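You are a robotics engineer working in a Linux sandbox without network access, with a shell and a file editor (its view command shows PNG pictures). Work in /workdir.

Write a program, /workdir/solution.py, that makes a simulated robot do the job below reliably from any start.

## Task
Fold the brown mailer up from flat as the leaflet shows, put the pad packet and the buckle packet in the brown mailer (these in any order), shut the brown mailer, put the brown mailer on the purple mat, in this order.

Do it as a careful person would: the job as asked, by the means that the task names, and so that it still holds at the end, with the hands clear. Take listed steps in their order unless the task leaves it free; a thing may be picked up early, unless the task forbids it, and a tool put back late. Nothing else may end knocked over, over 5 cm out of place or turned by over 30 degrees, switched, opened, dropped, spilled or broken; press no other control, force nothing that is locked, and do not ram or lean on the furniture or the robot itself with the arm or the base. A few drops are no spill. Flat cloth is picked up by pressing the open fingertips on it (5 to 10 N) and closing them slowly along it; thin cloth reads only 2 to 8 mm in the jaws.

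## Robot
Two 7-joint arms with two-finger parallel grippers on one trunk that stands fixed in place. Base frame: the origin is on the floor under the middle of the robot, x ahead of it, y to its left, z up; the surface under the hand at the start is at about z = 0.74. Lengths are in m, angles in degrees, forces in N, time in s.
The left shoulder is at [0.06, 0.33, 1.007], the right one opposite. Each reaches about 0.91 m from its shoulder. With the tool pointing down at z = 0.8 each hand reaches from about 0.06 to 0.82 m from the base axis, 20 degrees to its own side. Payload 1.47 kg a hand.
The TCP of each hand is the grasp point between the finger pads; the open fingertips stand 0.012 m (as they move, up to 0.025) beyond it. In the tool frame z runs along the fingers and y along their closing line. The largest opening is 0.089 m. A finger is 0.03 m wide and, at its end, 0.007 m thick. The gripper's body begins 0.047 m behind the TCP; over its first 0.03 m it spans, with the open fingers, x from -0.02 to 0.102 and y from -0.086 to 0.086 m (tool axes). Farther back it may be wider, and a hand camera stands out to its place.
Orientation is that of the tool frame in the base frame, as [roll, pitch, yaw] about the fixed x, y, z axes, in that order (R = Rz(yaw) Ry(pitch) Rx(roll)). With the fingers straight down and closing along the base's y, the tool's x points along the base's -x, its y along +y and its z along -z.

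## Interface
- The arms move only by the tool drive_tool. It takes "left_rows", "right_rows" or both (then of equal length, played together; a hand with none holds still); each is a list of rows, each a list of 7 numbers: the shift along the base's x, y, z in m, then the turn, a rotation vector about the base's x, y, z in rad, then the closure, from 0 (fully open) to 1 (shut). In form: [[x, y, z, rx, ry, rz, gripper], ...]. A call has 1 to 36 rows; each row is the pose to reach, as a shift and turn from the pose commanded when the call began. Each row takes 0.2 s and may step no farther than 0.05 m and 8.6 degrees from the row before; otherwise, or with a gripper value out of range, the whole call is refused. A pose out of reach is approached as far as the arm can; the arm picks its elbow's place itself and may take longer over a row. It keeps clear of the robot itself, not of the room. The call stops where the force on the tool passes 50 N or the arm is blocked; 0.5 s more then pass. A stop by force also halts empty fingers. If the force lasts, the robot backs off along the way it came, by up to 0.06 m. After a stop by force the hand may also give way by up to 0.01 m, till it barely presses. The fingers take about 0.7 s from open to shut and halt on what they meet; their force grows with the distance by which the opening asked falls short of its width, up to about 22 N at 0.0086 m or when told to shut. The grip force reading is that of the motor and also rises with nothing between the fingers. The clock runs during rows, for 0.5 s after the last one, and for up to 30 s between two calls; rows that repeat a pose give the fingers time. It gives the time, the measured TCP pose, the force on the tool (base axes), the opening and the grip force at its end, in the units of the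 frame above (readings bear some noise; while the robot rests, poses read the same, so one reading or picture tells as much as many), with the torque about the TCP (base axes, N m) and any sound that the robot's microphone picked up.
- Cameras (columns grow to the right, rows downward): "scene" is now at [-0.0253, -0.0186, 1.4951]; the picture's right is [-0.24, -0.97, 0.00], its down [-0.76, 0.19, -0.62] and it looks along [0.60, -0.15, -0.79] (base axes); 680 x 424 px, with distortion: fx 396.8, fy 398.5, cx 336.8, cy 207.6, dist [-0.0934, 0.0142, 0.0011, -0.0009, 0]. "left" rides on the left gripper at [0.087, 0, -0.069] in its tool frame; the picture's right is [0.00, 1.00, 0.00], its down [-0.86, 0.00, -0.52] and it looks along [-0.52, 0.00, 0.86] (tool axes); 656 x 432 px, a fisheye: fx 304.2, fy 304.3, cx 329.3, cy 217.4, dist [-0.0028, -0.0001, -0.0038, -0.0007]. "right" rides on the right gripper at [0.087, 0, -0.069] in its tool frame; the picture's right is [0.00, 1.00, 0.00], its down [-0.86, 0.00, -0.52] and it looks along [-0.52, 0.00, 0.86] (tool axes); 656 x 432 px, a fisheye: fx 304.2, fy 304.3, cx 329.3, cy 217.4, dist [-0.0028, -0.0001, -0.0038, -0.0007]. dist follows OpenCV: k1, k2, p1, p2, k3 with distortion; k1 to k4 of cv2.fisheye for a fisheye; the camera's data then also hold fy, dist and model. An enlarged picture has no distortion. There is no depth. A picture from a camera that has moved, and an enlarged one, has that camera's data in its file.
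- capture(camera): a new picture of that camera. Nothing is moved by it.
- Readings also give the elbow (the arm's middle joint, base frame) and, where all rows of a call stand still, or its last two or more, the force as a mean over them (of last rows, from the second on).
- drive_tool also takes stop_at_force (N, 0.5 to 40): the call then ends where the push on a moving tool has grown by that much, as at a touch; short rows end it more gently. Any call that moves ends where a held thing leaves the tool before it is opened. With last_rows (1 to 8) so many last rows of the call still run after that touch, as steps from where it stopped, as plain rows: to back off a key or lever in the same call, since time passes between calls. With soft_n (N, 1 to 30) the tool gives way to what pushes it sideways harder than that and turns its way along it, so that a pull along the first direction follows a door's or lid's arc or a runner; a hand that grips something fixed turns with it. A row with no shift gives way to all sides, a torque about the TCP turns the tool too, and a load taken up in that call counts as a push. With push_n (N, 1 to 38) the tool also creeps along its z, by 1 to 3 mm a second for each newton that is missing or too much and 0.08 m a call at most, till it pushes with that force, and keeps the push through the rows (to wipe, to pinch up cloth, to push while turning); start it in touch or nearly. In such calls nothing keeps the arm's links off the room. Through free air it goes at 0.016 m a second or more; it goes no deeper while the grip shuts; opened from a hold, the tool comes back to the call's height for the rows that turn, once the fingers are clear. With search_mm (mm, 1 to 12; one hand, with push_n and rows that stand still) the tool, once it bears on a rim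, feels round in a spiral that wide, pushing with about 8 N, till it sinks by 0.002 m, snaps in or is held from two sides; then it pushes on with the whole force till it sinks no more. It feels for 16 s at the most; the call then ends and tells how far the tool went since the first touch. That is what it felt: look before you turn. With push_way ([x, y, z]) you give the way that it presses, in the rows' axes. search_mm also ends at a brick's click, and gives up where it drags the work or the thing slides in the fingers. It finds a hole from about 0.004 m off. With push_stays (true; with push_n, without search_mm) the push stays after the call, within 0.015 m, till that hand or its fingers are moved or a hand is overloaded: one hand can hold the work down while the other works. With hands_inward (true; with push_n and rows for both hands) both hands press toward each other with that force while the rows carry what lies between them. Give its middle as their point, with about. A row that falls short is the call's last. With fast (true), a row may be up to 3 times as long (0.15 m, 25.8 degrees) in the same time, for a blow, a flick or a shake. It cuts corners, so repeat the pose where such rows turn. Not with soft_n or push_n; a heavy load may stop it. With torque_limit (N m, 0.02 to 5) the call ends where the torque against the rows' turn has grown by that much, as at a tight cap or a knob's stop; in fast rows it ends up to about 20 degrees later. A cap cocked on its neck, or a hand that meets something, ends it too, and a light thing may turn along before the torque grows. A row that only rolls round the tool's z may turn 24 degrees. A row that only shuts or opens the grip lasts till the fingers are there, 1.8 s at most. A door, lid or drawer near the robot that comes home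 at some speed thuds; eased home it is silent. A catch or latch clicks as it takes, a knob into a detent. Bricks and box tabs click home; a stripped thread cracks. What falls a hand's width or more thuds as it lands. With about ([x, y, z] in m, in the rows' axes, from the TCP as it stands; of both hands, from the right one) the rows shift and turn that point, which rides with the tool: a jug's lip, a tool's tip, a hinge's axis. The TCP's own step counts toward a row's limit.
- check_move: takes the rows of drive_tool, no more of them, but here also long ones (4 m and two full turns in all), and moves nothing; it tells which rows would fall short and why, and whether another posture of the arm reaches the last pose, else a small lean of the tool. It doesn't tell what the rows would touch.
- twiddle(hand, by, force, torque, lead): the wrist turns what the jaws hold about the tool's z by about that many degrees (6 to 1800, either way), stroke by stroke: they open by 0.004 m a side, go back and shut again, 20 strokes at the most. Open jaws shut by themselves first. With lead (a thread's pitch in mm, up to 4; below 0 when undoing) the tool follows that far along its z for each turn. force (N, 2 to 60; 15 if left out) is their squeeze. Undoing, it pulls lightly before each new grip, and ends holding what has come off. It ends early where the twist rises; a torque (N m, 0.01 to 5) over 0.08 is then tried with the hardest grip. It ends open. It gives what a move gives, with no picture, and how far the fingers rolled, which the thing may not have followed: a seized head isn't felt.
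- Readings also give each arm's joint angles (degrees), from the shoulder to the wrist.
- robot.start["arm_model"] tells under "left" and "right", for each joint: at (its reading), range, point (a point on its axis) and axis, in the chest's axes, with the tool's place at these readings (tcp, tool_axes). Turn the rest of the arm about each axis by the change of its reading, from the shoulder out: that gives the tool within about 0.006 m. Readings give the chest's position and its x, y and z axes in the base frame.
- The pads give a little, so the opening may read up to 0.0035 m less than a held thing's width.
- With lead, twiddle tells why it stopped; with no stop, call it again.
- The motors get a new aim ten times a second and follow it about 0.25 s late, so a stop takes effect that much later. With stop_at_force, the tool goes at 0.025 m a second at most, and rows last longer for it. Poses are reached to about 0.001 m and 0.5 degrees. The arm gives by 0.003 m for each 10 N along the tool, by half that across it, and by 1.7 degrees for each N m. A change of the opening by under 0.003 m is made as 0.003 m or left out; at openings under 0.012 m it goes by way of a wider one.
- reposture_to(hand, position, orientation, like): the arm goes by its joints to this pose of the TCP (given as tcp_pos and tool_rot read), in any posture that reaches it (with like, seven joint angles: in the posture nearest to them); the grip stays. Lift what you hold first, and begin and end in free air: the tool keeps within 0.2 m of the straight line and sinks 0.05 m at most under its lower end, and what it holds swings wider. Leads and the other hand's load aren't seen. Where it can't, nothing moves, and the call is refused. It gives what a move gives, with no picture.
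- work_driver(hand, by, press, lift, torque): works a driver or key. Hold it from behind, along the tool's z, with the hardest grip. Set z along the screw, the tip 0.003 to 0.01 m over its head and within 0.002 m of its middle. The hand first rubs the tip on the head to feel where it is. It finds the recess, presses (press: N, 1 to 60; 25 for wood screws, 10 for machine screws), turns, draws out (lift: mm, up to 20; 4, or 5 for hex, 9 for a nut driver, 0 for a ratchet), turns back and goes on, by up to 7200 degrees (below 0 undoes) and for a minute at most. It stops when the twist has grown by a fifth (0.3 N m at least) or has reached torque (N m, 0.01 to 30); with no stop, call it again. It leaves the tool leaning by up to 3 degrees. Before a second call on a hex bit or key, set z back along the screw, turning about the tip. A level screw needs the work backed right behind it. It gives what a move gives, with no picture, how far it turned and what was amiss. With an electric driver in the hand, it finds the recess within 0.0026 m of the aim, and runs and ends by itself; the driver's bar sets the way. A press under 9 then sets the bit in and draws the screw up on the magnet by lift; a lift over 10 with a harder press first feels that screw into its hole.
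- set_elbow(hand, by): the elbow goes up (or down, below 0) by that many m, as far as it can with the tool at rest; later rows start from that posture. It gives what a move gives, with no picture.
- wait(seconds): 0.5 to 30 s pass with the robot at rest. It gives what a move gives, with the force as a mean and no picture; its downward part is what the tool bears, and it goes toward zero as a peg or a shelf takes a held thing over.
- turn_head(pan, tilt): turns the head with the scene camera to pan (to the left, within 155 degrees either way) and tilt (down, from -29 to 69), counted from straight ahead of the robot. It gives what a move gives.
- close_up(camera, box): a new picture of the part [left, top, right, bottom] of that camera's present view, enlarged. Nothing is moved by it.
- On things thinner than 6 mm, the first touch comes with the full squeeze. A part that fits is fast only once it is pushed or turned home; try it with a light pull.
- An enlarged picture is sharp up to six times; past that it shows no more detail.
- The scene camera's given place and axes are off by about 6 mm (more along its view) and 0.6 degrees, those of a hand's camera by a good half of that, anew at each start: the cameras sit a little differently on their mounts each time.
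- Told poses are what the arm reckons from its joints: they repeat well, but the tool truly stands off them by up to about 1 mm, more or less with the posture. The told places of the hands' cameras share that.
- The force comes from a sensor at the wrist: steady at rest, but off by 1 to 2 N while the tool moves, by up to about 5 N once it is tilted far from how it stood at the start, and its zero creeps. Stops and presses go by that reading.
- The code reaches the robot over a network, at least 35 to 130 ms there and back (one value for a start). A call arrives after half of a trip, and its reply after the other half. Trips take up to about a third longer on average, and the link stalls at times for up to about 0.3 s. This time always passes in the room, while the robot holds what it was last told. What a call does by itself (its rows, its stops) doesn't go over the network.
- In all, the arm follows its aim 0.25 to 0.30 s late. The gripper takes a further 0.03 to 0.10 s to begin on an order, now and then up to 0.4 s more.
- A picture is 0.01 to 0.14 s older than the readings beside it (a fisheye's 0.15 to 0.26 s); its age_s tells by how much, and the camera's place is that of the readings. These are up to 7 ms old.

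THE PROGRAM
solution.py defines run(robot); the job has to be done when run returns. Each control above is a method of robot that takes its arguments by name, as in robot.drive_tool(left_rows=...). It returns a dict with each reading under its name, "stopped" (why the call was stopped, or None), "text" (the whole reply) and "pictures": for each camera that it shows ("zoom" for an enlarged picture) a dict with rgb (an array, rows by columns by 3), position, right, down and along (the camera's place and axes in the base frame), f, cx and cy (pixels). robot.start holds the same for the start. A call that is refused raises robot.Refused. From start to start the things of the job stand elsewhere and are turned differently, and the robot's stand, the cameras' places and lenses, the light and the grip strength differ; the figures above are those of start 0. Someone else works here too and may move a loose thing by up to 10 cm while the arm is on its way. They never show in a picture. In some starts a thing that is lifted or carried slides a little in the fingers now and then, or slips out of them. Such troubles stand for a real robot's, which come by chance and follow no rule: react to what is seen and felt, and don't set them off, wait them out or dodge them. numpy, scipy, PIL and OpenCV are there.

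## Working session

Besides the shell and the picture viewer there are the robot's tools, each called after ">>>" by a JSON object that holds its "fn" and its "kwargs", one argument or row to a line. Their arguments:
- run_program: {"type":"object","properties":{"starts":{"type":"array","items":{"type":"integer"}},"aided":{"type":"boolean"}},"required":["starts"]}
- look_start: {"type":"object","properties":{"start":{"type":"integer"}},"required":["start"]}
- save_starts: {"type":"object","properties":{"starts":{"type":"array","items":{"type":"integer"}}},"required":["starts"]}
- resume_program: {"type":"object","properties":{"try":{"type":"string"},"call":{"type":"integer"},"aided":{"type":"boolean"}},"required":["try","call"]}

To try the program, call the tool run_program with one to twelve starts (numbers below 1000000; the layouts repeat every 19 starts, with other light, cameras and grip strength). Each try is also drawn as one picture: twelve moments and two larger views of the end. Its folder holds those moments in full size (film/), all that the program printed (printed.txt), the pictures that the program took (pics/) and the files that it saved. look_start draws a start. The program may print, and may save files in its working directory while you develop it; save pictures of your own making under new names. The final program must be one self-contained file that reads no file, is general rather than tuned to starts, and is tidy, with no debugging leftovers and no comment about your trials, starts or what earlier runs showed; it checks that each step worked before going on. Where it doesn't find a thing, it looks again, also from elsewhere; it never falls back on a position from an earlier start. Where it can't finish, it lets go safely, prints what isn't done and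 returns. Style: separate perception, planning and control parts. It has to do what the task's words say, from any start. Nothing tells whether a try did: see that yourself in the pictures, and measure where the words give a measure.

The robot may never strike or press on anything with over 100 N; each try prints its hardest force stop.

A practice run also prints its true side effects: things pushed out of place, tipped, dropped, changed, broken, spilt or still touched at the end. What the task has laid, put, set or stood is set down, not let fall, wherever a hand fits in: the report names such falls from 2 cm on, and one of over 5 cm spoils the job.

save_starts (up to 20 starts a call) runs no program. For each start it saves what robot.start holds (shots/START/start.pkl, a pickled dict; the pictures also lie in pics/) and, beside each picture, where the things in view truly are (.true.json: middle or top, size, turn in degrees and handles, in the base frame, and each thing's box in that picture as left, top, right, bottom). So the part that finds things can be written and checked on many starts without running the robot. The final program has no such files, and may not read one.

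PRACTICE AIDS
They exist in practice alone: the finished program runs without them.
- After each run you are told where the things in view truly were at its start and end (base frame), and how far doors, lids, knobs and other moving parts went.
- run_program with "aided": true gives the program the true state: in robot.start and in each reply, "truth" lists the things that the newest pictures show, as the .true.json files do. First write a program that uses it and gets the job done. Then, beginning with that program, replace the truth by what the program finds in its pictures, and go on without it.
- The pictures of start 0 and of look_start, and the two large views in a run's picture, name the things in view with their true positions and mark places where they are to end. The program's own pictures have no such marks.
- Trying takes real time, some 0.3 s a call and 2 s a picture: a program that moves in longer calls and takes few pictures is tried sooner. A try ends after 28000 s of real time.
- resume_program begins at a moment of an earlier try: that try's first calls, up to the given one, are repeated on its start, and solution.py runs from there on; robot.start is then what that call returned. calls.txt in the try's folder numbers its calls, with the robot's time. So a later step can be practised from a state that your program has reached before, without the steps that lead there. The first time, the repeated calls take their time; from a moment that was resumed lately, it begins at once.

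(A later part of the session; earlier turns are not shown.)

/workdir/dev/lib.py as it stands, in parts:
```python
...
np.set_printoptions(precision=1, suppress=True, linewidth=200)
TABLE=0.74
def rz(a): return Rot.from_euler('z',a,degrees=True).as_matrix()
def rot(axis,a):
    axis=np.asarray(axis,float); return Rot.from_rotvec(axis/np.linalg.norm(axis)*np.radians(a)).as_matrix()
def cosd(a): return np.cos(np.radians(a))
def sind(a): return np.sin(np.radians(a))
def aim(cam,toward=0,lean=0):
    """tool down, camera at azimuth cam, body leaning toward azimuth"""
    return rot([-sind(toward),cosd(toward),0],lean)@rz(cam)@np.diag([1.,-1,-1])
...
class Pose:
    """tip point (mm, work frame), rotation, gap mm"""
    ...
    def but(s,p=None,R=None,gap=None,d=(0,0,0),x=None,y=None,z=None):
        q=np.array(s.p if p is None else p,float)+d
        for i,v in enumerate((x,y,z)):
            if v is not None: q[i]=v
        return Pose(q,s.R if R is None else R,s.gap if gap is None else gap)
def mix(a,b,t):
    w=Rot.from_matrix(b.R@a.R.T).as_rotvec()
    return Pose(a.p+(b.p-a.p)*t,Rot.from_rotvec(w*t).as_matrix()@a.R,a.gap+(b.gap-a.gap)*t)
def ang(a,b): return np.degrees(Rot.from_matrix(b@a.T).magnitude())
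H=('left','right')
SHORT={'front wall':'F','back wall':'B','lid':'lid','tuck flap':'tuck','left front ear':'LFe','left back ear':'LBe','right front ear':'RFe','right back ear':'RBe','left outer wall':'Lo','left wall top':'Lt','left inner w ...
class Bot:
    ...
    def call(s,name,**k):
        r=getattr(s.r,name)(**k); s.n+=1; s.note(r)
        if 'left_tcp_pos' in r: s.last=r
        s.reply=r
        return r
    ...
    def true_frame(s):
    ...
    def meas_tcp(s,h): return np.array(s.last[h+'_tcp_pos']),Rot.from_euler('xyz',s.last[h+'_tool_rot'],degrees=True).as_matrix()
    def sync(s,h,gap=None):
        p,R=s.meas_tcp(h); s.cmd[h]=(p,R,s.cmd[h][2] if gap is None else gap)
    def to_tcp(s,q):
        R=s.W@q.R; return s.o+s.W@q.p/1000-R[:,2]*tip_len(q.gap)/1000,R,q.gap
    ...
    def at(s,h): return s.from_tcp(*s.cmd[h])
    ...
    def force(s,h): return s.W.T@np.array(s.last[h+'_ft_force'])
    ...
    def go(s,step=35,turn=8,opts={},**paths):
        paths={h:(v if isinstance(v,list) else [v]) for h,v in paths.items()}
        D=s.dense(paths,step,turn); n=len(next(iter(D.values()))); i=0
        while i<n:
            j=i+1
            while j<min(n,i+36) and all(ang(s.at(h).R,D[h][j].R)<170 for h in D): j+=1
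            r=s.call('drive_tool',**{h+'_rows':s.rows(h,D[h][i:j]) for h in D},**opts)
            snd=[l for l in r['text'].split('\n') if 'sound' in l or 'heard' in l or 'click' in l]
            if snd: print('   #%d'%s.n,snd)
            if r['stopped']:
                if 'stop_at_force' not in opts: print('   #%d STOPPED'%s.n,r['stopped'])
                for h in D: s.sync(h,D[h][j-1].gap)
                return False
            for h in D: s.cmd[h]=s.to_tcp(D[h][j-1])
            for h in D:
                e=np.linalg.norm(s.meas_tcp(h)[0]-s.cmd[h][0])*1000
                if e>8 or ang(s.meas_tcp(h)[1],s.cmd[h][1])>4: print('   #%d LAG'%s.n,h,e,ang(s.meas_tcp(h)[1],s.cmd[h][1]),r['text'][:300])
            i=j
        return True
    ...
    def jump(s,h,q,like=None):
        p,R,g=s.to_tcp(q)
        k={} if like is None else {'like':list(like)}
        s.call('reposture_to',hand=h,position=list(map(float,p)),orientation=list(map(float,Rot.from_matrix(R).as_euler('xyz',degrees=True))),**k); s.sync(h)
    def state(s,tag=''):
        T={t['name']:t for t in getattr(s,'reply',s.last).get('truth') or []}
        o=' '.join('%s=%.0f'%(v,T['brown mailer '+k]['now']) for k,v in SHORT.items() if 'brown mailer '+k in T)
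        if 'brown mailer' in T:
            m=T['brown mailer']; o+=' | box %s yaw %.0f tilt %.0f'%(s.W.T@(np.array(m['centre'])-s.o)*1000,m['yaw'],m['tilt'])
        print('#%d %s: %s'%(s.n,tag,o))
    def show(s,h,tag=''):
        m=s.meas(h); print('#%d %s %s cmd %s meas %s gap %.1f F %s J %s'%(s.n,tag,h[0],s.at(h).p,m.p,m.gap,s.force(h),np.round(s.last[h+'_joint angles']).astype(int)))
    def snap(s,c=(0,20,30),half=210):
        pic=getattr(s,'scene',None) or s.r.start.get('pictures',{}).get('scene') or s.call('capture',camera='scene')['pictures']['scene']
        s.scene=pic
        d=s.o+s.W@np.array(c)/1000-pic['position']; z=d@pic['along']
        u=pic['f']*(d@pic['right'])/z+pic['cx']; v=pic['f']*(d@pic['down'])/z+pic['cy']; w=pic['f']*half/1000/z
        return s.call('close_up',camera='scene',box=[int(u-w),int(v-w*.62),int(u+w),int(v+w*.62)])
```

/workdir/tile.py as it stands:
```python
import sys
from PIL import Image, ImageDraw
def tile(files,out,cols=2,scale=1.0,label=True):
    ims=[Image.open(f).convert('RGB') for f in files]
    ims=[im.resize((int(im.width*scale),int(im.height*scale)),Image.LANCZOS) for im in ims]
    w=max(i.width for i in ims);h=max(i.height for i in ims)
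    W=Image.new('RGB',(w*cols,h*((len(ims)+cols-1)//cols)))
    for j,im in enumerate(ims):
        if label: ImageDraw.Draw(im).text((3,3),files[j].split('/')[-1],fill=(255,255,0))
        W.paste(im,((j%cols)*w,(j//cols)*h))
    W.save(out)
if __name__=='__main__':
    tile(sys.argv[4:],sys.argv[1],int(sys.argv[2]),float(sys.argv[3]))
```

>>> {"fn": "run_program", "kwargs": {
  "starts": [10],
  "aided": true
}}

```text
start 10: the program ran to its end; ended at 16 s after 9 calls; force stops 0; side effects: spares box is still touched; picture: runs/004_start10/film.png
truly, at the start (base frame, m): brown mailer middle [0.483, 0.019, 0.741], turned -103.0 degrees; pad packet middle [0.728, 0.32, 0.748], turned -75.0 degrees; brown mailer inside top [0.486, 0.018, 0.743], turned -103.0 degrees; buckle packet middle [0.71, 0.427, 0.748], turned -177.0 degrees; purple mat top [0.57, -0.35, 0.742], turned -90.0 degrees; brown mailer right wall top middle [0.449, -0.126, 0.741], turned to -0.0 degrees (shut 90.0, open 0.0); brown mailer right outer wall middle [0.456, -0.095, 0.741], turned to -0.0 degrees (shut 90.0, open 0.0); brown mailer right inner wall middle [0.441, -0.156, 0.741], turned to -0.0 degrees (shut 90.0, open 0.0); brown mailer right front ear middle [0.382, -0.068, 0.741], turned to -0.0 degrees (shut 90.0, open 0.0); brown mailer right back ear middle [0.535, -0.104, 0.741], turned to 0.0 degrees (shut 90.0, open 0.0); brown mailer front wall middle [0.405, 0.037, 0.741], turned to 0.0 degrees (shut 90.0, open 0.0); brown mailer back wall middle [0.561, 0.0, 0.741], turned to -0.0 degrees (shut 90.0, open 0.0); brown mailer right lid wing middle [0.615, -0.113, 0.741], turned to 0.0 degrees (shut 90.0, open 0.0); lamp box middle [0.46, 0.771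, 0.761], turned -3.0 degrees; brown mailer lid middle [0.637, -0.017, 0.741], turned to -0.0 degrees (shut 90.0, open 0.0); pad box middle [0.46, 0.859, 0.756], turned -2.0 degrees
truly, at the end (base frame, m): brown mailer middle [0.483, 0.019, 0.741], turned -103.0 degrees; pad packet middle [0.728, 0.32, 0.748], turned -75.0 degrees; brown mailer inside top [0.487, 0.018, 0.743], turned -103.0 degrees; buckle packet middle [0.71, 0.427, 0.748], turned -177.0 degrees; purple mat top [0.57, -0.35, 0.742], turned -90.0 degrees; brown mailer left outer wall middle [0.51, 0.133, 0.742], turned to 0.0 degrees (shut 90.0, open 0.0); brown mailer right inner wall middle [0.441, -0.156, 0.742], turned to -0.0 degrees (shut 90.0, open 0.0); brown mailer right wall top middle [0.449, -0.126, 0.742], turned to -0.0 degrees (shut 90.0, open 0.0); brown mailer left wall top middle [0.517, 0.164, 0.742], turned to -0.0 degrees (shut 90.0, open 0.0); brown mailer left back ear middle [0.584, 0.105, 0.742], turned to 0.0 degrees (shut 90.0, open 0.0); brown mailer left front ear middle [0.431, 0.141, 0.742], turned to 0.0 degrees (shut 90.0, open 0.0); brown mailer back wall middle [0.561, 0.0, 0.742], turned to 0.0 degrees (shut 90.0, open 0.0); brown mailer front wall middle [0.405, 0.037, 0.742], turned to 0.0 degrees (shut 90.0, open 0.0); brown mailer right outer wall middle [0.456, -0.095, 0.742], turned to 0.0 degrees (shut 90.0, open 0.0); brown mailer left inner wall middle [0.524, 0.194, 0.742], turned to -0.0 degrees (shut 90.0, open 0.0); brown mailer right back ear middle [0.535, -0.104, 0.742], turned to 0.0 degrees (shut 90.0, open 0.0)
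truly, parts that move: brown mailer right wall top turns from 90 (shut) to 0 (open) degrees: -0 at the start, -0 to -0 on the way, -0 at the end; brown mailer right outer wall turns from 90 (shut) to 0 (open) degrees: -0 at the start, -0 to -0 on the way, 0 at the end; brown mailer right inner wall turns from 90 (shut) to 0 (open) degrees: -0 at the start, -0 to -0 on the way, -0 at the end; brown mailer right front ear turns from 90 (shut) to 0 (open) degrees: -0 at the start, -0 to -0 on the way, -0 at the end; brown mailer right back ear turns from 90 (shut) to 0 (open) degrees: 0 at the start, 0 to 0 on the way, 0 at the end; brown mailer front wall turns from 90 (shut) to 0 (open) degrees: 0 at the start, 0 to 0 on the way, 0 at the end; brown mailer back wall turns from 90 (shut) to 0 (open) degrees: -0 at the start, -0 to -0 on the way, 0 at the end; brown mailer right lid wing turns from 90 (shut) to 0 (open) degrees: 0 at the start, 0 to 0 on the way, 0 at the end
frame 0.4826 0.0187 -103.18
#2  l cmd [-49.7   0.2 150.1] meas [-49.7   0.2 150.1] gap 88.8 F [-0.2 -0.1  0.1] J [ 94  46 -88 115  68  81 150]
#4  l cmd [-50.  -0.  -1.] meas [-50.6   0.7   3.7] gap 0.0 F [ 0.1 -2.9  9.9] J [ 85  55 -71 118  82  72 139]
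#5 edge r cmd [211.6  28.3   2.1] meas [211.6  28.3   2.1] gap 0.0 F [ 0.3 -0.1  2.9] J [  29   14  -10  138    5   28 -152]
#5 : F=0 B=0 LFe=0 LBe=0 RBe=0 Lo=0 Lt=-0 Li=-0 Ro=0 Rt=-0 Ri=-0 | box [-0.4  0.4  1. ] yaw -103 tilt 0
#6  r cmd [210.6  28.    0.3] meas [211.6  28.3   1.6] gap 0.0 F [ 1.7 -0.1  5.6] J [  29   14  -10  139    5   28 -152]
#6 : F=0 B=0 LFe=0 LBe=0 RBe=0 Lo=0 Lt=-0 Li=-0 Ro=-0 Rt=-0 Ri=-0 | box [-0.4  0.4  2. ] yaw -103 tilt 0
#7  r cmd [210.2  28.   10.4] meas [210.9  27.2   8.4] gap 0.0 F [-0.1  0.3 -0.1] J [  29   13  -10  138    4   29 -151]
#7 : F=0 B=0 LFe=0 LBe=0 RBe=0 Lo=0 Lt=-0 Li=-0 Ro=0 Rt=-0 Ri=-0 | box [-0.4  0.4  1. ] yaw -103 tilt 0
#8  r cmd [203.6  28.   40.1] meas [204.1  27.7  38. ] gap 0.0 F [-0.   0.1  0. ] J [  30    9  -10  137    3   34 -149]
#8 : F=0 B=0 LFe=0 LBe=0 RBe=0 Lo=0 Lt=-0 Li=-0 Ro=0 Rt=-0 Ri=-0 | box [-0.4  0.4  1. ] yaw -103 tilt 0
```

```bash
cd /workdir/dev; python3 - <<'E'
s=open('lib.py').read()
s=s.replace("""                for h in D: s.sync(h,D[h][j-1].gap)
""","""                for h in D:
                    if 'row\\'s line' in r['text']:
                        pts=[s.at(h)]+D[h][i:j]; m=s.meas_tcp(h)[0]
                        c=[mix(a,b,t) for a,b in zip(pts,pts[1:]) for t in np.linspace(0,1,41)]
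                        s.cmd[h]=min((s.to_tcp(q) for q in c),key=lambda q:np.linalg.norm(q[0]-m))
                    else: s.sync(h,D[h][j-1].gap)
""")
s=s.replace("""print('#%d %s %s cmd %s meas %s gap %.1f F %s J %s'%(s.n,tag,h[0],s.at(h).p,m.p,m.gap,s.force(h),np.round(s.last[h+'_joint angles']).astype(int)))""","""print('#%d %s %s cmd %s meas %s g %.1f F %s'%(s.n,tag,h[0],v3(s.at(h).p),v3(m.p),m.gap,v3(s.force(h))),'J '+','.join('%.0f'%a for a in s.last[h+'_joint angles']) if J else '')""").replace("def show(s,h,tag=''):","def show(s,h,tag='',J=False):")
s=s.replace("H=('left','right')","H=('left','right')\ndef v3(v): return ','.join('%.1f'%a for a in v)")
s=s.replace("(s.W.T@(np.array(m['centre'])-s.o)*1000,m['yaw']","(v3(s.W.T@(np.array(m['centre'])-s.o)*1000),m['yaw']")
open('lib.py','w').write(s)
E
cat > e2.py <<'E'
def run(robot):
    b=Bot(robot); b.true_frame()
    b.go(right=Pose((220,-28,30),aim(-90),0))
    b.jump('left',Pose((-50,0,150),aim(-90,180,20),88.9))
    b.go(left=Pose((-50,0,12),aim(-90,180,20),0))
    b.go(left=b.at('left').but(z=-4),right=b.at('right').but(z=-0.6),step=5); b.show('left')
    for x in (215,214,213,212,211):
        b.go(right=[b.at('right').but(x=x)]*2); b.show('right','outer')
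    b.snap((207,-28,5),45)
    R=211-6-88.2
    b.go(right=[Pose((88.2+6+R*cosd(a),-28,-.6+R*sind(a)),aim(-90),0) for a in (1,2,3,4,5)]); b.show('right'); b.state()
    b.go(right=[Pose((230,-28,15),aim(-90),0),Pose((180,-28,15),aim(-90,0,5),70)])
    def P(x,z): return Pose((x-35*cosd(5),-28,z+35*sind(5)),aim(-90,0,5),70)
    b.go(right=P(211,-0.3),step=5)
    for x in (209,208,207,206,205):
        b.go(right=[P(x,-0.3)]*2); b.show('right','pad')
    b.snap((207,-28,5),45)
    R=205-88.2
    for A in ((1,2,3,4,5),(7,10,13,16,20),(25,30,35)):
        b.go(right=[P(88.2+R*cosd(a),-.3+R*sind(a)) for a in A]); b.show('right'); b.state()
    b.snap((100,0,30),150)
E
./mk e2.py
```

```text
(no output)
```

>>> {"fn": "run_program", "kwargs": {
  "starts": [10],
  "aided": true
}}

```text
start 10: the program ran to its end; ended at 29 s after 23 calls; force stops 0; side effects: spares box is still touched; spares box right inner is still touched; picture: runs/005_start10/film.png
truly, at the start (base frame, m): brown mailer middle [0.483, 0.019, 0.741], turned -103.0 degrees; pad packet middle [0.728, 0.32, 0.748], turned -75.0 degrees; brown mailer inside top [0.486, 0.018, 0.743], turned -103.0 degrees; buckle packet middle [0.71, 0.427, 0.748], turned -177.0 degrees; purple mat top [0.57, -0.35, 0.742], turned -90.0 degrees; brown mailer right wall top middle [0.449, -0.126, 0.741], turned to -0.0 degrees (shut 90.0, open 0.0); brown mailer right outer wall middle [0.456, -0.095, 0.741], turned to -0.0 degrees (shut 90.0, open 0.0); brown mailer right inner wall middle [0.441, -0.156, 0.741], turned to -0.0 degrees (shut 90.0, open 0.0); brown mailer right front ear middle [0.382, -0.068, 0.741], turned to -0.0 degrees (shut 90.0, open 0.0); brown mailer right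 back ear middle [0.535, -0.104, 0.741], turned to 0.0 degrees (shut 90.0, open 0.0); brown mailer front wall middle [0.405, 0.037, 0.741], turned to 0.0 degrees (shut 90.0, open 0.0); brown mailer back wall middle [0.561, 0.0, 0.741], turned to -0.0 degrees (shut 90.0, open 0.0); brown mailer right lid wing middle [0.615, -0.113, 0.741], turned to 0.0 degrees (shut 90.0, open 0.0); lamp box middle [0.46, 0.771, 0.761], turned -3.0 degrees; brown mailer lid middle [0.637, -0.017, 0.741], turned to -0.0 degrees (shut 90.0, open 0.0); pad box middle [0.46, 0.859, 0.756], turned -2.0 degrees
truly, at the end (base frame, m): brown mailer middle [0.484, 0.019, 0.741], turned -103.0 degrees; brown mailer inside top [0.488, 0.018, 0.743], turned -103.0 degrees; buckle packet middle [0.71, 0.427, 0.748], turned -177.0 degrees; purple mat top [0.57, -0.35, 0.742], turned -90.0 degrees; brown mailer right inner wall middle [0.446, -0.141, 0.791], turned to 8.0 degrees (shut 90.0, open 0.0); brown mailer left outer wall middle [0.511, 0.132, 0.741], turned to 0.0 degrees (shut 90.0, open 0.0); brown mailer right wall top middle [0.451, -0.119, 0.77], turned to 9.0 degrees (shut 90.0, open 0.0); brown mailer right outer wall middle [0.457, -0.092, 0.755], turned to 27.1 degrees (shut 90.0, open 0.0); brown mailer left wall top middle [0.518, 0.163, 0.742], turned to -0.0 degrees (shut 90.0, open 0.0); brown mailer left back ear middle [0.585, 0.105, 0.741], turned to 0.0 degrees (shut 90.0, open 0.0); brown mailer left front ear middle [0.432, 0.141, 0.742], turned to 0.0 degrees (shut 90.0, open 0.0); brown mailer back wall middle [0.562, 0.0, 0.741], turned to 0.0 degrees (shut 90.0, open 0.0); brown mailer front wall middle [0.406, 0.037, 0.742], turned to 0.0 degrees (shut 90.0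, open 0.0); brown mailer right front ear middle [0.382, -0.068, 0.742], turned to -0.0 degrees (shut 90.0, open 0.0); brown mailer left inner wall middle [0.525, 0.194, 0.742], turned to -0.0 degrees (shut 90.0, open 0.0); brown mailer right back ear middle [0.535, -0.104, 0.742], turned to -0.0 degrees (shut 90.0, open 0.0)
truly, parts that move: brown mailer right wall top turns from 90 (shut) to 0 (open) degrees: -0 at the start, -0 to 9 on the way, 9 at the end; brown mailer right outer wall turns from 90 (shut) to 0 (open) degrees: -0 at the start, -0 to 27.1 on the way, 27.1 at the end; brown mailer right inner wall turns from 90 (shut) to 0 (open) degrees: -0 at the start, -0 to 8 on the way, 8 at the end; brown mailer right front ear turns from 90 (shut) to 0 (open) degrees: -0 at the start, -0 to -0 on the way, -0 at the end; brown mailer right back ear turns from 90 (shut) to 0 (open) degrees: 0 at the start, 0 to 0 on the way, -0 at the end; brown mailer front wall turns from 90 (shut) to 0 (open) degrees: 0 at the start, 0 to 0 on the way, 0 at the end; brown mailer back wall turns from 90 (shut) to 0 (open) degrees: -0 at the start, -0 to -0 on the way, 0 at the end; brown mailer right lid wing turns from 90 (shut) to 0 (open) degrees: 0 at the start, 0 to 0 on the way, 0 at the end
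frame 0.4826 0.0187 -103.18
#4  l cmd -50.0,-0.0,-4.0 meas -51.0,0.8,3.5 g 0.0 F 0.1,-5.1,14.2 
#5 outer r cmd 215.0,-28.0,-0.6 meas 215.0,-28.3,-0.4 g 0.0 F -0.1,0.2,0.0 
#6 outer r cmd 214.0,-28.0,-0.6 meas 214.0,-28.6,-0.2 g 0.0 F 0.0,0.0,0.0 
#7 outer r cmd 213.0,-28.0,-0.6 meas 213.6,-28.7,-0.5 g 0.0 F 1.9,0.6,2.0 
#8 outer r cmd 212.0,-28.0,-0.6 meas 213.4,-28.4,-0.3 g 0.0 F 2.6,-0.5,1.3 
#9 outer r cmd 211.0,-28.0,-0.6 meas 213.2,-28.4,-0.3 g 0.0 F 4.3,-0.3,1.7 
#11  r cmd 210.6,-28.0,9.6 meas 212.3,-28.6,8.7 g 0.0 F 3.9,0.2,0.3 
#11 : F=0 B=0 LFe=0 LBe=0 RFe=-0 Lo=0 Lt=-0 Li=-0 Ro=2 Rt=2 Ri=2 | box -0.4,0.4,1.0 yaw -103 tilt 0
#14 pad r cmd 174.1,-28.0,2.8 meas 173.7,-28.5,3.5 g 70.1 F 0.0,0.3,0.0 
#15 pad r cmd 173.1,-28.0,2.8 meas 172.8,-27.8,3.2 g 70.1 F 0.1,0.1,0.1 
#16 pad r cmd 172.1,-28.0,2.8 meas 171.8,-28.6,3.3 g 70.1 F 0.1,0.3,-0.1 
#17 pad r cmd 171.1,-28.0,2.8 meas 171.1,-28.3,3.2 g 70.3 F 1.0,0.6,1.8 
#18 pad r cmd 170.1,-28.0,2.8 meas 171.0,-28.3,3.3 g 70.8 F 2.1,1.4,0.4 
#20  r cmd 169.7,-28.0,12.9 meas 170.4,-28.4,12.5 g 70.8 F 2.4,-0.6,-0.1 
#20 : F=0 B=0 LFe=0 LBe=0 RFe=-0 Lo=0 Lt=-0 Li=-0 Ro=4 Rt=2 Ri=2 | box -0.4,0.4,1.0 yaw -103 tilt 0
#21  r cmd 163.1,-28.0,42.7 meas 163.2,-28.6,43.2 g 70.3 F 0.9,0.7,-0.5 
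#21 : F=0 B=0 LFe=0 LBe=0 RFe=-0 Lo=0 Lt=-0 Li=-0 Ro=14 Rt=8 Ri=7 | box -0.6,1.3,1.0 yaw -103 tilt 0
#22  r cmd 149.0,-28.0,69.7 meas 149.3,-28.9,69.7 g 70.3 F 0.7,-0.1,-0.3 
#22 : F=0 B=0 LFe=0 LBe=0 RFe=-0 Lo=0 Lt=-0 Li=-0 Ro=27 Rt=9 Ri=8 | box -0.6,1.3,1.0 yaw -103 tilt 0
```

```bash
cd /workdir; cat > last.sh <<'E'
#!/bin/bash
# usage: last.sh cols scale [glob] [run]
cd /workdir; d=${4:-$(ls -d runs/* | tail -1)}; python3 tile.py pics/t.png $1 $2 $(ls $d/pics/${3:-*}.png | grep -v '/000_'); echo $d
E
chmod +x last.sh; ./last.sh 3 0.7
cd dev; cat > e3.py <<'E'
def run(robot):
    b=Bot(robot); b.true_frame()
    def P(y,z,lean=0): return Pose((45,y-15,z),aim(-90),0)
    b.go(right=P(-115,30))
    b.jump('left',Pose((-70,25,150),aim(-90,160,45),88.9))
    b.go(left=Pose((-70,25,15),aim(-90,160,45),0))
    b.go(left=b.at('left').but(z=2),right=P(-115,-0.8),step=5); b.show('left',J=1)
    for y in (-109,-107,-106):
        b.go(right=[P(y,-.8)]*2); b.show('right')
    R=106-51.5
    b.go(right=[P(-51.5-R*cosd(a),-.8+R*sind(a)) for a in range(2,31,3)]); b.show('right'); b.state()
    def A(a,h=35): return P(-51.5-1.3/sind(a)-h*cosd(a)/sind(a),h+1.3)
    b.go(right=P(-112,25)); b.state('rel')
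    for a,h in ((45,15),(60,20),(90,30),(110,30),(130,25),(150,18),(170,6)):
        b.go(right=[P(-115,70),P(-115,3),P(-95,3),A(45,15),A(min(a,90),h),A(a,h)]+[A(a,h)]*3,step=15); b.show('right'); b.state(a)
        b.go(right=[A(min(a,90),max(h,20)),P(-115,20),P(-115,20)],step=15); b.state('rel')
    b.call('wait',seconds=10); b.state('10s')
E
./mk e3.py
```

```text
runs/005_start10
```

View /workdir/pics/t.png

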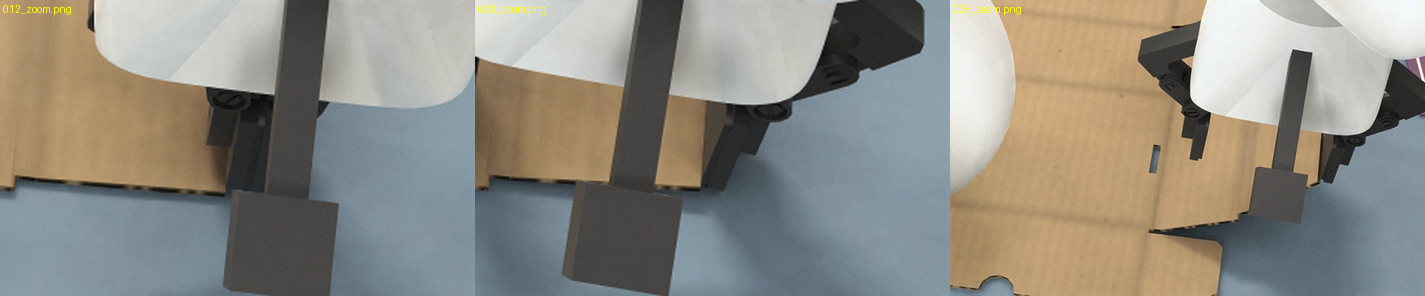

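>>> {"fn": "run_program", "kwargs": {
  "starts": [10],
  "aided": true
}}

```text
start 10: the program ran to its end; ended at 72 s after 24 calls; force stops 0; side effects: spares box is still touched; picture: runs/006_start10/film.png
truly, at the start (base frame, m): brown mailer middle [0.483, 0.019, 0.741], turned -103.0 degrees; pad packet middle [0.728, 0.32, 0.748], turned -75.0 degrees; brown mailer inside top [0.486, 0.018, 0.743], turned -103.0 degrees; buckle packet middle [0.71, 0.427, 0.748], turned -177.0 degrees; purple mat top [0.57, -0.35, 0.742], turned -90.0 degrees; brown mailer right wall top middle [0.449, -0.126, 0.741], turned to -0.0 degrees (shut 90.0, open 0.0); brown mailer right outer wall middle [0.456, -0.095, 0.741], turned to -0.0 degrees (shut 90.0, open 0.0); brown mailer right inner wall middle [0.441, -0.156, 0.741], turned to -0.0 degrees (shut 90.0, open 0.0); brown mailer right front ear middle [0.382, -0.068, 0.741], turned to -0.0 degrees (shut 90.0, open 0.0); brown mailer right back ear middle [0.535, -0.104, 0.741], turned to 0.0 degrees (shut 90.0, open 0.0); brown mailer front wall middle [0.405, 0.037, 0.741], turned to 0.0 degrees (shut 90.0, open 0.0); brown mailer back wall middle [0.561, 0.0, 0.741], turned to -0.0 degrees (shut 90.0, open 0.0); brown mailer right lid wing middle [0.615, -0.113, 0.741], turned to 0.0 degrees (shut 90.0, open 0.0); lamp box middle [0.46, 0.771, 0.761], turned -3.0 degrees; brown mailer lid middle [0.637, -0.017, 0.741], turned to -0.0 degrees (shut 90.0, open 0.0); pad box middle [0.46, 0.859, 0.756], turned -2.0 degrees
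truly, at the end (base frame, m): brown mailer middle [0.494, 0.014, 0.741], turned -98.0 degrees; pad packet middle [0.728, 0.32, 0.748], turned -75.0 degrees; brown mailer inside top [0.497, 0.014, 0.743], turned -98.0 degrees; buckle packet middle [0.71, 0.427, 0.748], turned -177.0 degrees; brown mailer left outer wall middle [0.51, 0.13, 0.742], turned to 0.0 degrees (shut 90.0, open 0.0); brown mailer left back ear middle [0.586, 0.11, 0.742], turned to 0.1 degrees (shut 90.0, open 0.0); brown mailer left wall top middle [0.514, 0.162, 0.742], turned to -0.0 degrees (shut 90.0, open 0.0); brown mailer front wall middle [0.415, 0.025, 0.742], turned to 0.3 degrees (shut 90.0, open 0.0); brown mailer left inner wall middle [0.519, 0.192, 0.742], turned to -0.0 degrees (shut 90.0, open 0.0); brown mailer back wall middle [0.573, 0.003, 0.742], turned to 0.0 degrees (shut 90.0, open 0.0); brown mailer right front ear middle [0.401, -0.081, 0.742], turned to 0.0 degrees (shut 90.0, open 0.0); brown mailer left front ear middle [0.431, 0.132, 0.742], turned to 0.0 degrees (shut 90.0, open 0.0); brown mailer left lid wing middle [0.664, 0.089, 0.742], turned to 0.0 degrees (shut 90.0, open 0.0); brown mailer lid middle [0.65, -0.008, 0.742], turned to -0.0 degrees (shut 90.0, open 0.0); brown mailer right outer wall middle [0.477, -0.102, 0.742], turned to 0.0 degrees (shut 90.0, open 0.0); brown mailer right wall top middle [0.473, -0.133, 0.742], turned to -0.0 degrees (shut 90.0, open 0.0)
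truly, parts that move: brown mailer right wall top turns from 90 (shut) to 0 (open) degrees: -0 at the start, -0 to -0 on the way, -0 at the end; brown mailer right outer wall turns from 90 (shut) to 0 (open) degrees: -0 at the start, -0 to -0 on the way, 0 at the end; brown mailer right inner wall turns from 90 (shut) to 0 (open) degrees: -0 at the start, -0 to -0 on the way, -0 at the end; brown mailer right front ear turns from 90 (shut) to 0 (open) degrees: -0 at the start, -0 to 0.1 on the way, 0 at the end; brown mailer right back ear turns from 90 (shut) to 0 (open) degrees: 0 at the start, 0 to 0 on the way, 0 at the end; brown mailer front wall turns from 90 (shut) to 0 (open) degrees: 0 at the start, 0 to 1.1 on the way, 0.3 at the end; brown mailer back wall turns from 90 (shut) to 0 (open) degrees: -0 at the start, -0 to -0 on the way, 0 at the end; brown mailer right lid wing turns from 90 (shut) to 0 (open) degrees: 0 at the start, 0 to 0 on the way, 0 at the end
0,-124.0,-0.8 meas 45.4,-123.8,-0.4 g 0.0 F -0.1,0.1,0.0 
#6  r cmd 45.0,-122.0,-0.8 meas 45.0,-122.8,-0.5 g 0.0 F 0.7,-1.6,0.4 
#7  r cmd 45.0,-121.0,-0.8 meas 45.3,-122.2,-0.5 g 0.0 F 1.2,-1.9,0.1 
#8  r cmd 45.0,-114.2,25.6 meas 44.5,-114.7,26.0 g 0.0 F -0.0,0.1,0.0 
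#8 : F=1 B=0 lid=-0 LFe=0 LBe=0 RFe=0 Lo=0 Lt=-0 Li=-0 Ro=0 Lw=0 | box 0.1,2.5,1.0 yaw -103 tilt 0
#9 rel: F=1 B=0 lid=-0 LFe=0 LBe=0 RFe=0 Lo=0 Lt=-0 Li=-0 Ro=-0 Lw=0 | box 0.1,2.5,1.0 yaw -103 tilt 0
#10  r cmd 45.0,-83.3,16.3 meas 45.4,-83.6,16.2 g 0.0 F -0.0,0.1,0.0 
#10 45: F=0 B=0 LFe=0 LBe=0 RFe=0 Lo=0 Lt=-0 Li=-0 Ro=0 Rt=-0 Lw=0 | box 2.0,12.2,1.0 yaw -98 tilt 0
#11 rel: F=0 B=0 lid=-0 LFe=0 LBe=0 RFe=0 Lo=0 Lt=-0 Li=-0 Ro=0 Lw=0 | box 2.0,12.2,1.0 yaw -98 tilt 0
#12  r cmd 45.0,-79.5,21.3 meas 45.1,-79.6,21.0 g 0.0 F -0.0,0.1,-0.1 
#12 60: F=0 B=0 LFe=0 LBe=0 RFe=0 Lo=0 Lt=-0 Li=-0 Ro=0 Rt=-0 Lw=0 | box 2.0,12.2,1.0 yaw -98 tilt 0
#13 rel: F=0 B=0 lid=-0 LFe=0 LBe=0 RFe=0 Lo=0 Lt=-0 Li=-0 Ro=0 Lw=0 | box 2.0,12.2,1.0 yaw -98 tilt 0
#14  r cmd 45.0,-67.8,31.3 meas 44.8,-67.7,30.9 g 0.0 F -0.1,0.3,-0.1 
#14 90: F=0 B=0 LFe=0 LBe=0 RFe=0 Lo=0 Lt=-0 Li=-0 Ro=0 Rt=-0 Lw=0 | box 2.0,12.2,1.0 yaw -98 tilt 0
#15 rel: F=0 B=0 lid=-0 LFe=0 LBe=0 RFe=0 Lo=0 Lt=-0 Li=-0 Ro=0 Lw=0 | box 2.0,12.2,1.0 yaw -98 tilt 0
#16  r cmd 45.0,-57.0,31.3 meas 45.6,-57.1,31.2 g 0.0 F -0.1,-0.0,0.1 
#16 110: F=0 B=0 LFe=0 LBe=0 RFe=0 Lo=0 Lt=-0 Li=-0 Ro=0 Rt=-0 Lw=0 | box 2.0,12.2,1.0 yaw -98 tilt 0
#17 rel: F=0 B=0 lid=-0 LFe=0 LBe=0 RFe=0 Lo=0 Lt=-0 Li=-0 Ro=0 Lw=0 | box 2.0,12.2,1.0 yaw -98 tilt 0
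#18  r cmd 45.0,-47.2,26.3 meas 45.8,-47.1,26.5 g 0.0 F -0.0,0.1,-0.2 
#18 130: F=0 B=0 LFe=0 LBe=0 RFe=0 Lo=0 Lt=-0 Li=-0 Ro=0 Rt=-0 Lw=0 | box 2.0,12.2,1.0 yaw -98 tilt 0
#19 rel: F=0 B=0 lid=-0 LFe=0 LBe=0 RFe=0 Lo=0 Lt=-0 Li=-0 Ro=0 Lw=0 | box 2.0,12.2,1.0 yaw -98 tilt 0
#20  r cmd 45.0,-37.9,19.3 meas 44.8,-37.7,19.4 g 0.0 F 0.1,0.2,-0.1 
#20 150: F=0 B=0 LFe=0 LBe=0 RFe=0 Lo=0 Lt=-0 Li=-0 Ro=0 Rt=-0 Lw=0 | box 2.0,12.2,1.0 yaw -98 tilt 0
#21 rel: F=0 B=0 lid=-0 LFe=0 LBe=0 RFe=0 Lo=0 Lt=-0 Li=-0 Ro=0 Lw=0 | box 2.0,12.2,1.0 yaw -98 tilt 0
#22  r cmd 45.0,-40.0,7.3 meas 45.3,-40.1,7.0 g 0.0 F -0.0,0.2,0.0 
#22 170: F=0 B=0 LFe=0 LBe=0 RFe=0 Lo=0 Lt=-0 Li=-0 Ro=0 Rt=-0 Lw=0 | box 2.0,12.2,1.0 yaw -98 tilt 0
#23 rel: F=0 B=0 lid=-0 LFe=0 LBe=0 RFe=0 Lo=0 Lt=-0 Li=-0 Ro=0 Lw=0 | box 2.0,12.2,1.0 yaw -98 tilt 0
#24 10s: F=0 B=0 lid=-0 LFe=0 LBe=0 RFe=0 Lo=0 Lt=-0 Li=-0 Ro=0 Lw=0 | box 2.0,12.2,1.0 yaw -98 tilt 0
```

```bash
cd /workdir/dev; python3 - <<'E'
s=open('lib.py').read()
s=s.replace("TABLE=0.74","""TABLE=0.74
_print=print
def print(*a):
    with open('log.txt','a') as f: _print(*a,file=f)""")
open('lib.py','w').write(s)
E
cat > e3.py <<'E'
def run(robot):
    b=Bot(robot); b.true_frame()
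    def P(y,z,lean=0): return Pose((25,y-15,z),aim(-90),0)
    b.go(right=P(-115,30))
    b.jump('left',Pose((0,150,150),aim(-90,160,35),88.9))
    b.go(left=Pose((22,150,15),aim(-90,160,45),0))
    b.go(left=b.at('left').but(z=0),right=P(-115,-0.8),step=5); b.show('left',J=1)
    for y in (-109,-105):
        b.go(right=[P(y,-.8)]*2); b.show('right')
    R=105-51.5
    b.go(right=[P(-51.5-R*cosd(a),-.8+R*sind(a)) for a in range(2,31,3)]); b.show('right'); b.state()
    def A(a,h=35): return P(-51.5-1.3/sind(a)-h*cosd(a)/sind(a),h+1.3)
    for a,h in ((45,25),(60,30),(90,35),(110,35),(130,28),(150,18),(170,6)):
        b.go(right=[A(min(a,90),max(h,20)),A(a,h)]+[A(a,h)]*3,step=15); b.show('right'); b.state(a)
        b.go(right=[A(min(a,90),max(h,20)),P(-105,10),P(-105,10)],step=15); b.state('rel')
    b.call('wait',seconds=10); b.state('10s')
E
./mk e3.py
```

```text
(no output)
```

>>> {"fn": "run_program", "kwargs": {
  "starts": [10],
  "aided": true
}}

```text
start 10: the program ran to its end; ended at 55 s after 22 calls; force stops 0; side effects: spares box lid is still touched; picture: runs/007_start10/film.png
truly, at the start (base frame, m): brown mailer middle [0.483, 0.019, 0.741], turned -103.0 degrees; pad packet middle [0.728, 0.32, 0.748], turned -75.0 degrees; brown mailer inside top [0.486, 0.018, 0.743], turned -103.0 degrees; buckle packet middle [0.71, 0.427, 0.748], turned -177.0 degrees; purple mat top [0.57, -0.35, 0.742], turned -90.0 degrees; brown mailer right wall top middle [0.449, -0.126, 0.741], turned to -0.0 degrees (shut 90.0, open 0.0); brown mailer right outer wall middle [0.456, -0.095, 0.741], turned to -0.0 degrees (shut 90.0, open 0.0); brown mailer right inner wall middle [0.441, -0.156, 0.741], turned to -0.0 degrees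 (shut 90.0, open 0.0); brown mailer right front ear middle [0.382, -0.068, 0.741], turned to -0.0 degrees (shut 90.0, open 0.0); brown mailer right back ear middle [0.535, -0.104, 0.741], turned to 0.0 degrees (shut 90.0, open 0.0); brown mailer front wall middle [0.405, 0.037, 0.741], turned to 0.0 degrees (shut 90.0, open 0.0); brown mailer back wall middle [0.561, 0.0, 0.741], turned to -0.0 degrees (shut 90.0, open 0.0); brown mailer right lid wing middle [0.615, -0.113, 0.741], turned to 0.0 degrees (shut 90.0, open 0.0); lamp box middle [0.46, 0.771, 0.761], turned -3.0 degrees; brown mailer lid middle [0.637, -0.017, 0.741], turned to -0.0 degrees (shut 90.0, open 0.0); pad box middle [0.46, 0.859, 0.756], turned -2.0 degrees
truly, at the end (base frame, m): brown mailer middle [0.504, 0.013, 0.742], turned -103.0 degrees; pad packet middle [0.728, 0.32, 0.748], turned -75.0 degrees; brown mailer inside top [0.508, 0.012, 0.743], turned -103.0 degrees; buckle packet middle [0.71, 0.427, 0.748], turned -177.0 degrees; purple mat top [0.57, -0.35, 0.742], turned -90.0 degrees; brown mailer lid middle [0.658, -0.023, 0.741], turned to 0.1 degrees (shut 90.0, open 0.0); brown mailer back wall middle [0.582, -0.005, 0.742], turned to -0.2 degrees (shut 90.0, open 0.0); brown mailer front wall middle [0.426, 0.031, 0.742], turned to 0.8 degrees (shut 90.0, open 0.0); brown mailer right lid wing middle [0.636, -0.118, 0.742], turned to 0.2 degrees (shut 90.0, open 0.0); brown mailer tuck flap middle [0.731, -0.039, 0.742], turned to 0.4 degrees (shut 90.0, open 0.0); brown mailer right front ear middle [0.403, -0.073, 0.742], turned to -0.0 degrees (shut 90.0, open 0.0); brown mailer left lid wing middle [0.68, 0.072, 0.742], turned to 0.2 degrees (shut 90.0, open 0.0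); brown mailer right back ear middle [0.556, -0.109, 0.742], turned to 0.0 degrees (shut 90.0, open 0.0); brown mailer left back ear middle [0.604, 0.1, 0.742], turned to 0.0 degrees (shut 90.0, open 0.0); brown mailer left front ear middle [0.451, 0.136, 0.742], turned to -0.0 degrees (shut 90.0, open 0.0); brown mailer right outer wall middle [0.477, -0.101, 0.742], turned to 0.0 degrees (shut 90.0, open 0.0)
truly, parts that move: brown mailer right wall top turns from 90 (shut) to 0 (open) degrees: -0 at the start, -0 to -0 on the way, -0 at the end; brown mailer right outer wall turns from 90 (shut) to 0 (open) degrees: -0 at the start, -0.1 to -0 on the way, 0 at the end; brown mailer right inner wall turns from 90 (shut) to 0 (open) degrees: -0 at the start, -0 to -0 on the way, -0 at the end; brown mailer right front ear turns from 90 (shut) to 0 (open) degrees: -0 at the start, -0 to -0 on the way, -0 at the end; brown mailer right back ear turns from 90 (shut) to 0 (open) degrees: 0 at the start, 0 to 0 on the way, 0 at the end; brown mailer front wall turns from 90 (shut) to 0 (open) degrees: 0 at the start, 0 to 0.9 on the way, 0.8 at the end; brown mailer back wall turns from 90 (shut) to 0 (open) degrees: -0 at the start, -0.2 to 4 on the way, -0.2 at the end; brown mailer right lid wing turns from 90 (shut) to 0 (open) degrees: 0 at the start, 0 to 0.2 on the way, 0.2 at the end
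```

```bash
cd /workdir; cat > log.sh <<'E'
#!/bin/bash
cd /workdir; d=${1:-$(ls -d runs/* | tail -1)}; cat $(find $d -name log.txt)
E
chmod +x log.sh; ./log.sh
```

```text
frame 0.4826 0.0187 -103.18
   #4 LAG left 8.113224741717383 0.8255193391056355 time: 9.9
left_tcp_pos: [0.6332, -0.0248, 0.765]
left_tool_rot: [-136.6, -13.3, 160.8]
left_ft_force: [-2.8, 2.0, 9.2]
left_torque: [-0.17, -0.01, -0.01]
left_finger_gap: 0.0
left_grip_force: 20.2
left_joint angles: [23.9, 69.7, -13.4, 49.2, 56.0, 83.8, 165.7]
left_elbow: [0.332, 0.223, 1.0611]
righ
#4  l cmd 22.0,150.0,0.0 meas 24.2,150.8,7.8 g 0.0 F -1.3,-3.2,9.2 J 24,70,-13,49,56,84,166
#5  r cmd 25.0,-124.0,-0.8 meas 24.9,-123.8,-0.4 g 0.0 F -0.0,0.1,0.0 
#6  r cmd 25.0,-120.0,-0.8 meas 24.9,-122.3,-0.4 g 0.0 F 0.2,-3.2,1.1 
#7  r cmd 25.0,-113.3,25.1 meas 25.1,-119.6,23.5 g 0.0 F 0.1,-7.7,0.3 
#7 : F=0 B=4 lid=4 tuck=0 LFe=-0 LBe=0 RFe=0 RBe=0 Ro=0 Lw=0 Rw=0 | box 0.9,3.7,11.0 yaw -103 tilt 7
#8  r cmd 25.0,-93.3,26.3 meas 25.3,-99.6,25.0 g 0.0 F 0.3,-8.6,0.7 
#8 45: F=1 B=4 lid=3 tuck=0 LFe=-0 LBe=0 RFe=0 RBe=0 Ro=-0 Lw=0 Rw=0 | box 0.4,23.2,12.0 yaw -103 tilt 7
#9 rel: F=1 B=-0 lid=0 tuck=0 LFe=-0 LBe=0 RFe=0 RBe=0 Ro=0 Lw=0 Rw=0 | box 0.7,22.2,2.0 yaw -103 tilt 0
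#10  r cmd 25.0,-85.3,31.3 meas 24.7,-85.9,31.5 g 0.0 F 0.2,0.1,0.1 
#10 60: F=1 B=-0 lid=0 tuck=0 LFe=-0 LBe=0 RFe=0 RBe=0 Ro=0 Lw=0 Rw=0 | box 0.7,22.2,2.0 yaw -103 tilt 0
#11 rel: F=1 B=-0 lid=0 tuck=0 LFe=-0 LBe=0 RFe=0 RBe=0 Ro=0 Lw=0 Rw=0 | box 0.7,22.2,2.0 yaw -103 tilt 0
#12  r cmd 25.0,-67.8,36.3 meas 25.1,-67.9,36.2 g 0.0 F -0.0,0.2,0.0 
#12 90: F=1 B=-0 lid=0 tuck=0 LFe=-0 LBe=0 RFe=0 RBe=0 Ro=0 Lw=0 Rw=0 | box 0.7,22.2,2.0 yaw -103 tilt 0
#13 rel: F=1 B=-0 lid=0 tuck=0 LFe=-0 LBe=0 RFe=0 RBe=0 Ro=0 Lw=0 Rw=0 | box 0.7,22.2,2.0 yaw -103 tilt 0
#14  r cmd 25.0,-55.1,36.3 meas 25.0,-55.3,36.3 g 0.0 F -0.1,0.1,0.0 
#14 110: F=1 B=-0 lid=0 tuck=0 LFe=-0 LBe=0 RFe=0 RBe=0 Ro=0 Lw=0 Rw=0 | box 0.7,22.2,2.0 yaw -103 tilt 0
#15 rel: F=1 B=-0 lid=0 tuck=0 LFe=-0 LBe=0 RFe=0 RBe=0 Ro=0 Lw=0 Rw=0 | box 0.7,22.2,2.0 yaw -103 tilt 0
#16  r cmd 25.0,-44.7,29.3 meas 24.9,-44.9,28.8 g 0.0 F -0.1,0.3,0.0 
#16 130: F=1 B=-0 lid=0 tuck=0 LFe=-0 LBe=0 RFe=0 RBe=0 Ro=0 Lw=0 Rw=0 | box 0.7,22.2,2.0 yaw -103 tilt 0
#17 rel: F=1 B=-0 lid=0 tuck=0 LFe=-0 LBe=0 RFe=0 RBe=0 Ro=0 Lw=0 Rw=0 | box 0.7,22.2,2.0 yaw -103 tilt 0
#18  r cmd 25.0,-37.9,19.3 meas 25.2,-38.4,19.3 g 0.0 F -0.1,0.1,0.1 
#18 150: F=1 B=-0 lid=0 tuck=0 LFe=-0 LBe=0 RFe=0 RBe=0 Ro=0 Lw=0 Rw=0 | box 0.7,22.2,2.0 yaw -103 tilt 0
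#19 rel: F=1 B=-0 lid=0 tuck=0 LFe=-0 LBe=0 RFe=0 RBe=0 Ro=0 Lw=0 Rw=0 | box 0.7,22.2,2.0 yaw -103 tilt 0
#20  r cmd 25.0,-40.0,7.3 meas 25.2,-40.3,7.1 g 0.0 F -0.1,0.2,0.2 
#20 170: F=1 B=-0 lid=0 tuck=0 LFe=-0 LBe=0 RFe=0 RBe=0 Ro=0 Lw=0 Rw=0 | box 0.7,22.2,2.0 yaw -103 tilt 0
#21 rel: F=1 B=-0 lid=0 tuck=0 LFe=-0 LBe=0 RFe=0 RBe=0 Ro=0 Lw=0 Rw=0 | box 0.7,22.2,2.0 yaw -103 tilt 0
#22 10s: F=1 B=-0 lid=0 tuck=0 LFe=-0 LBe=0 RFe=-0 RBe=0 Ro=0 Lw=0 Rw=0 | box 0.7,22.2,2.0 yaw -103 tilt 0
```

```bash
cd /workdir/dev; sed -i "s/if e>8 or/if e>12 or/; s/,r\['text'\]\[:300\])/)/" lib.py
cat > e3.py <<'E'
def run(robot):
    b=Bot(robot); b.true_frame()
    def P(y,z,lean=0): return Pose((20,y-15,z),aim(-90),0)
    b.go(right=P(-115,30))
    b.jump('left',Pose((-30,35,150),aim(-90,160,35),88.9))
    b.go(left=Pose((-20,30,15),aim(-90,160,45),0))
    b.go(left=b.at('left').but(z=-4),right=P(-115,-0.8),step=5); b.show('left',J=1)
    for y in (-109,-105):
        b.go(right=[P(y,-.8)]*2); b.show('right')
    R=105-51.5
    b.go(right=[P(-51.5-R*cosd(a),-.8+R*sind(a)) for a in range(2,31,3)]); b.show('right'); b.state()
    if b.things['brown mailer front wall']['now']<15: return
    def A(a,h=35): return P(-51.5-1.3/sind(a)-h*cosd(a)/sind(a),h+1.3)
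    for a,h in ((45,25),(60,30),(90,35),(110,35),(130,28),(150,18),(170,6)):
        b.go(right=[A(min(a,90),max(h,20)),A(a,h)]+[A(a,h)]*3,step=15); b.show('right'); b.state(a)
        b.go(right=[A(min(a,90),max(h,20)),P(-105,10),P(-105,10)],step=15); b.state('rel')
    b.call('wait',seconds=10); b.state('10s')
E
./mk e3.py
```

```text
(no output)
```

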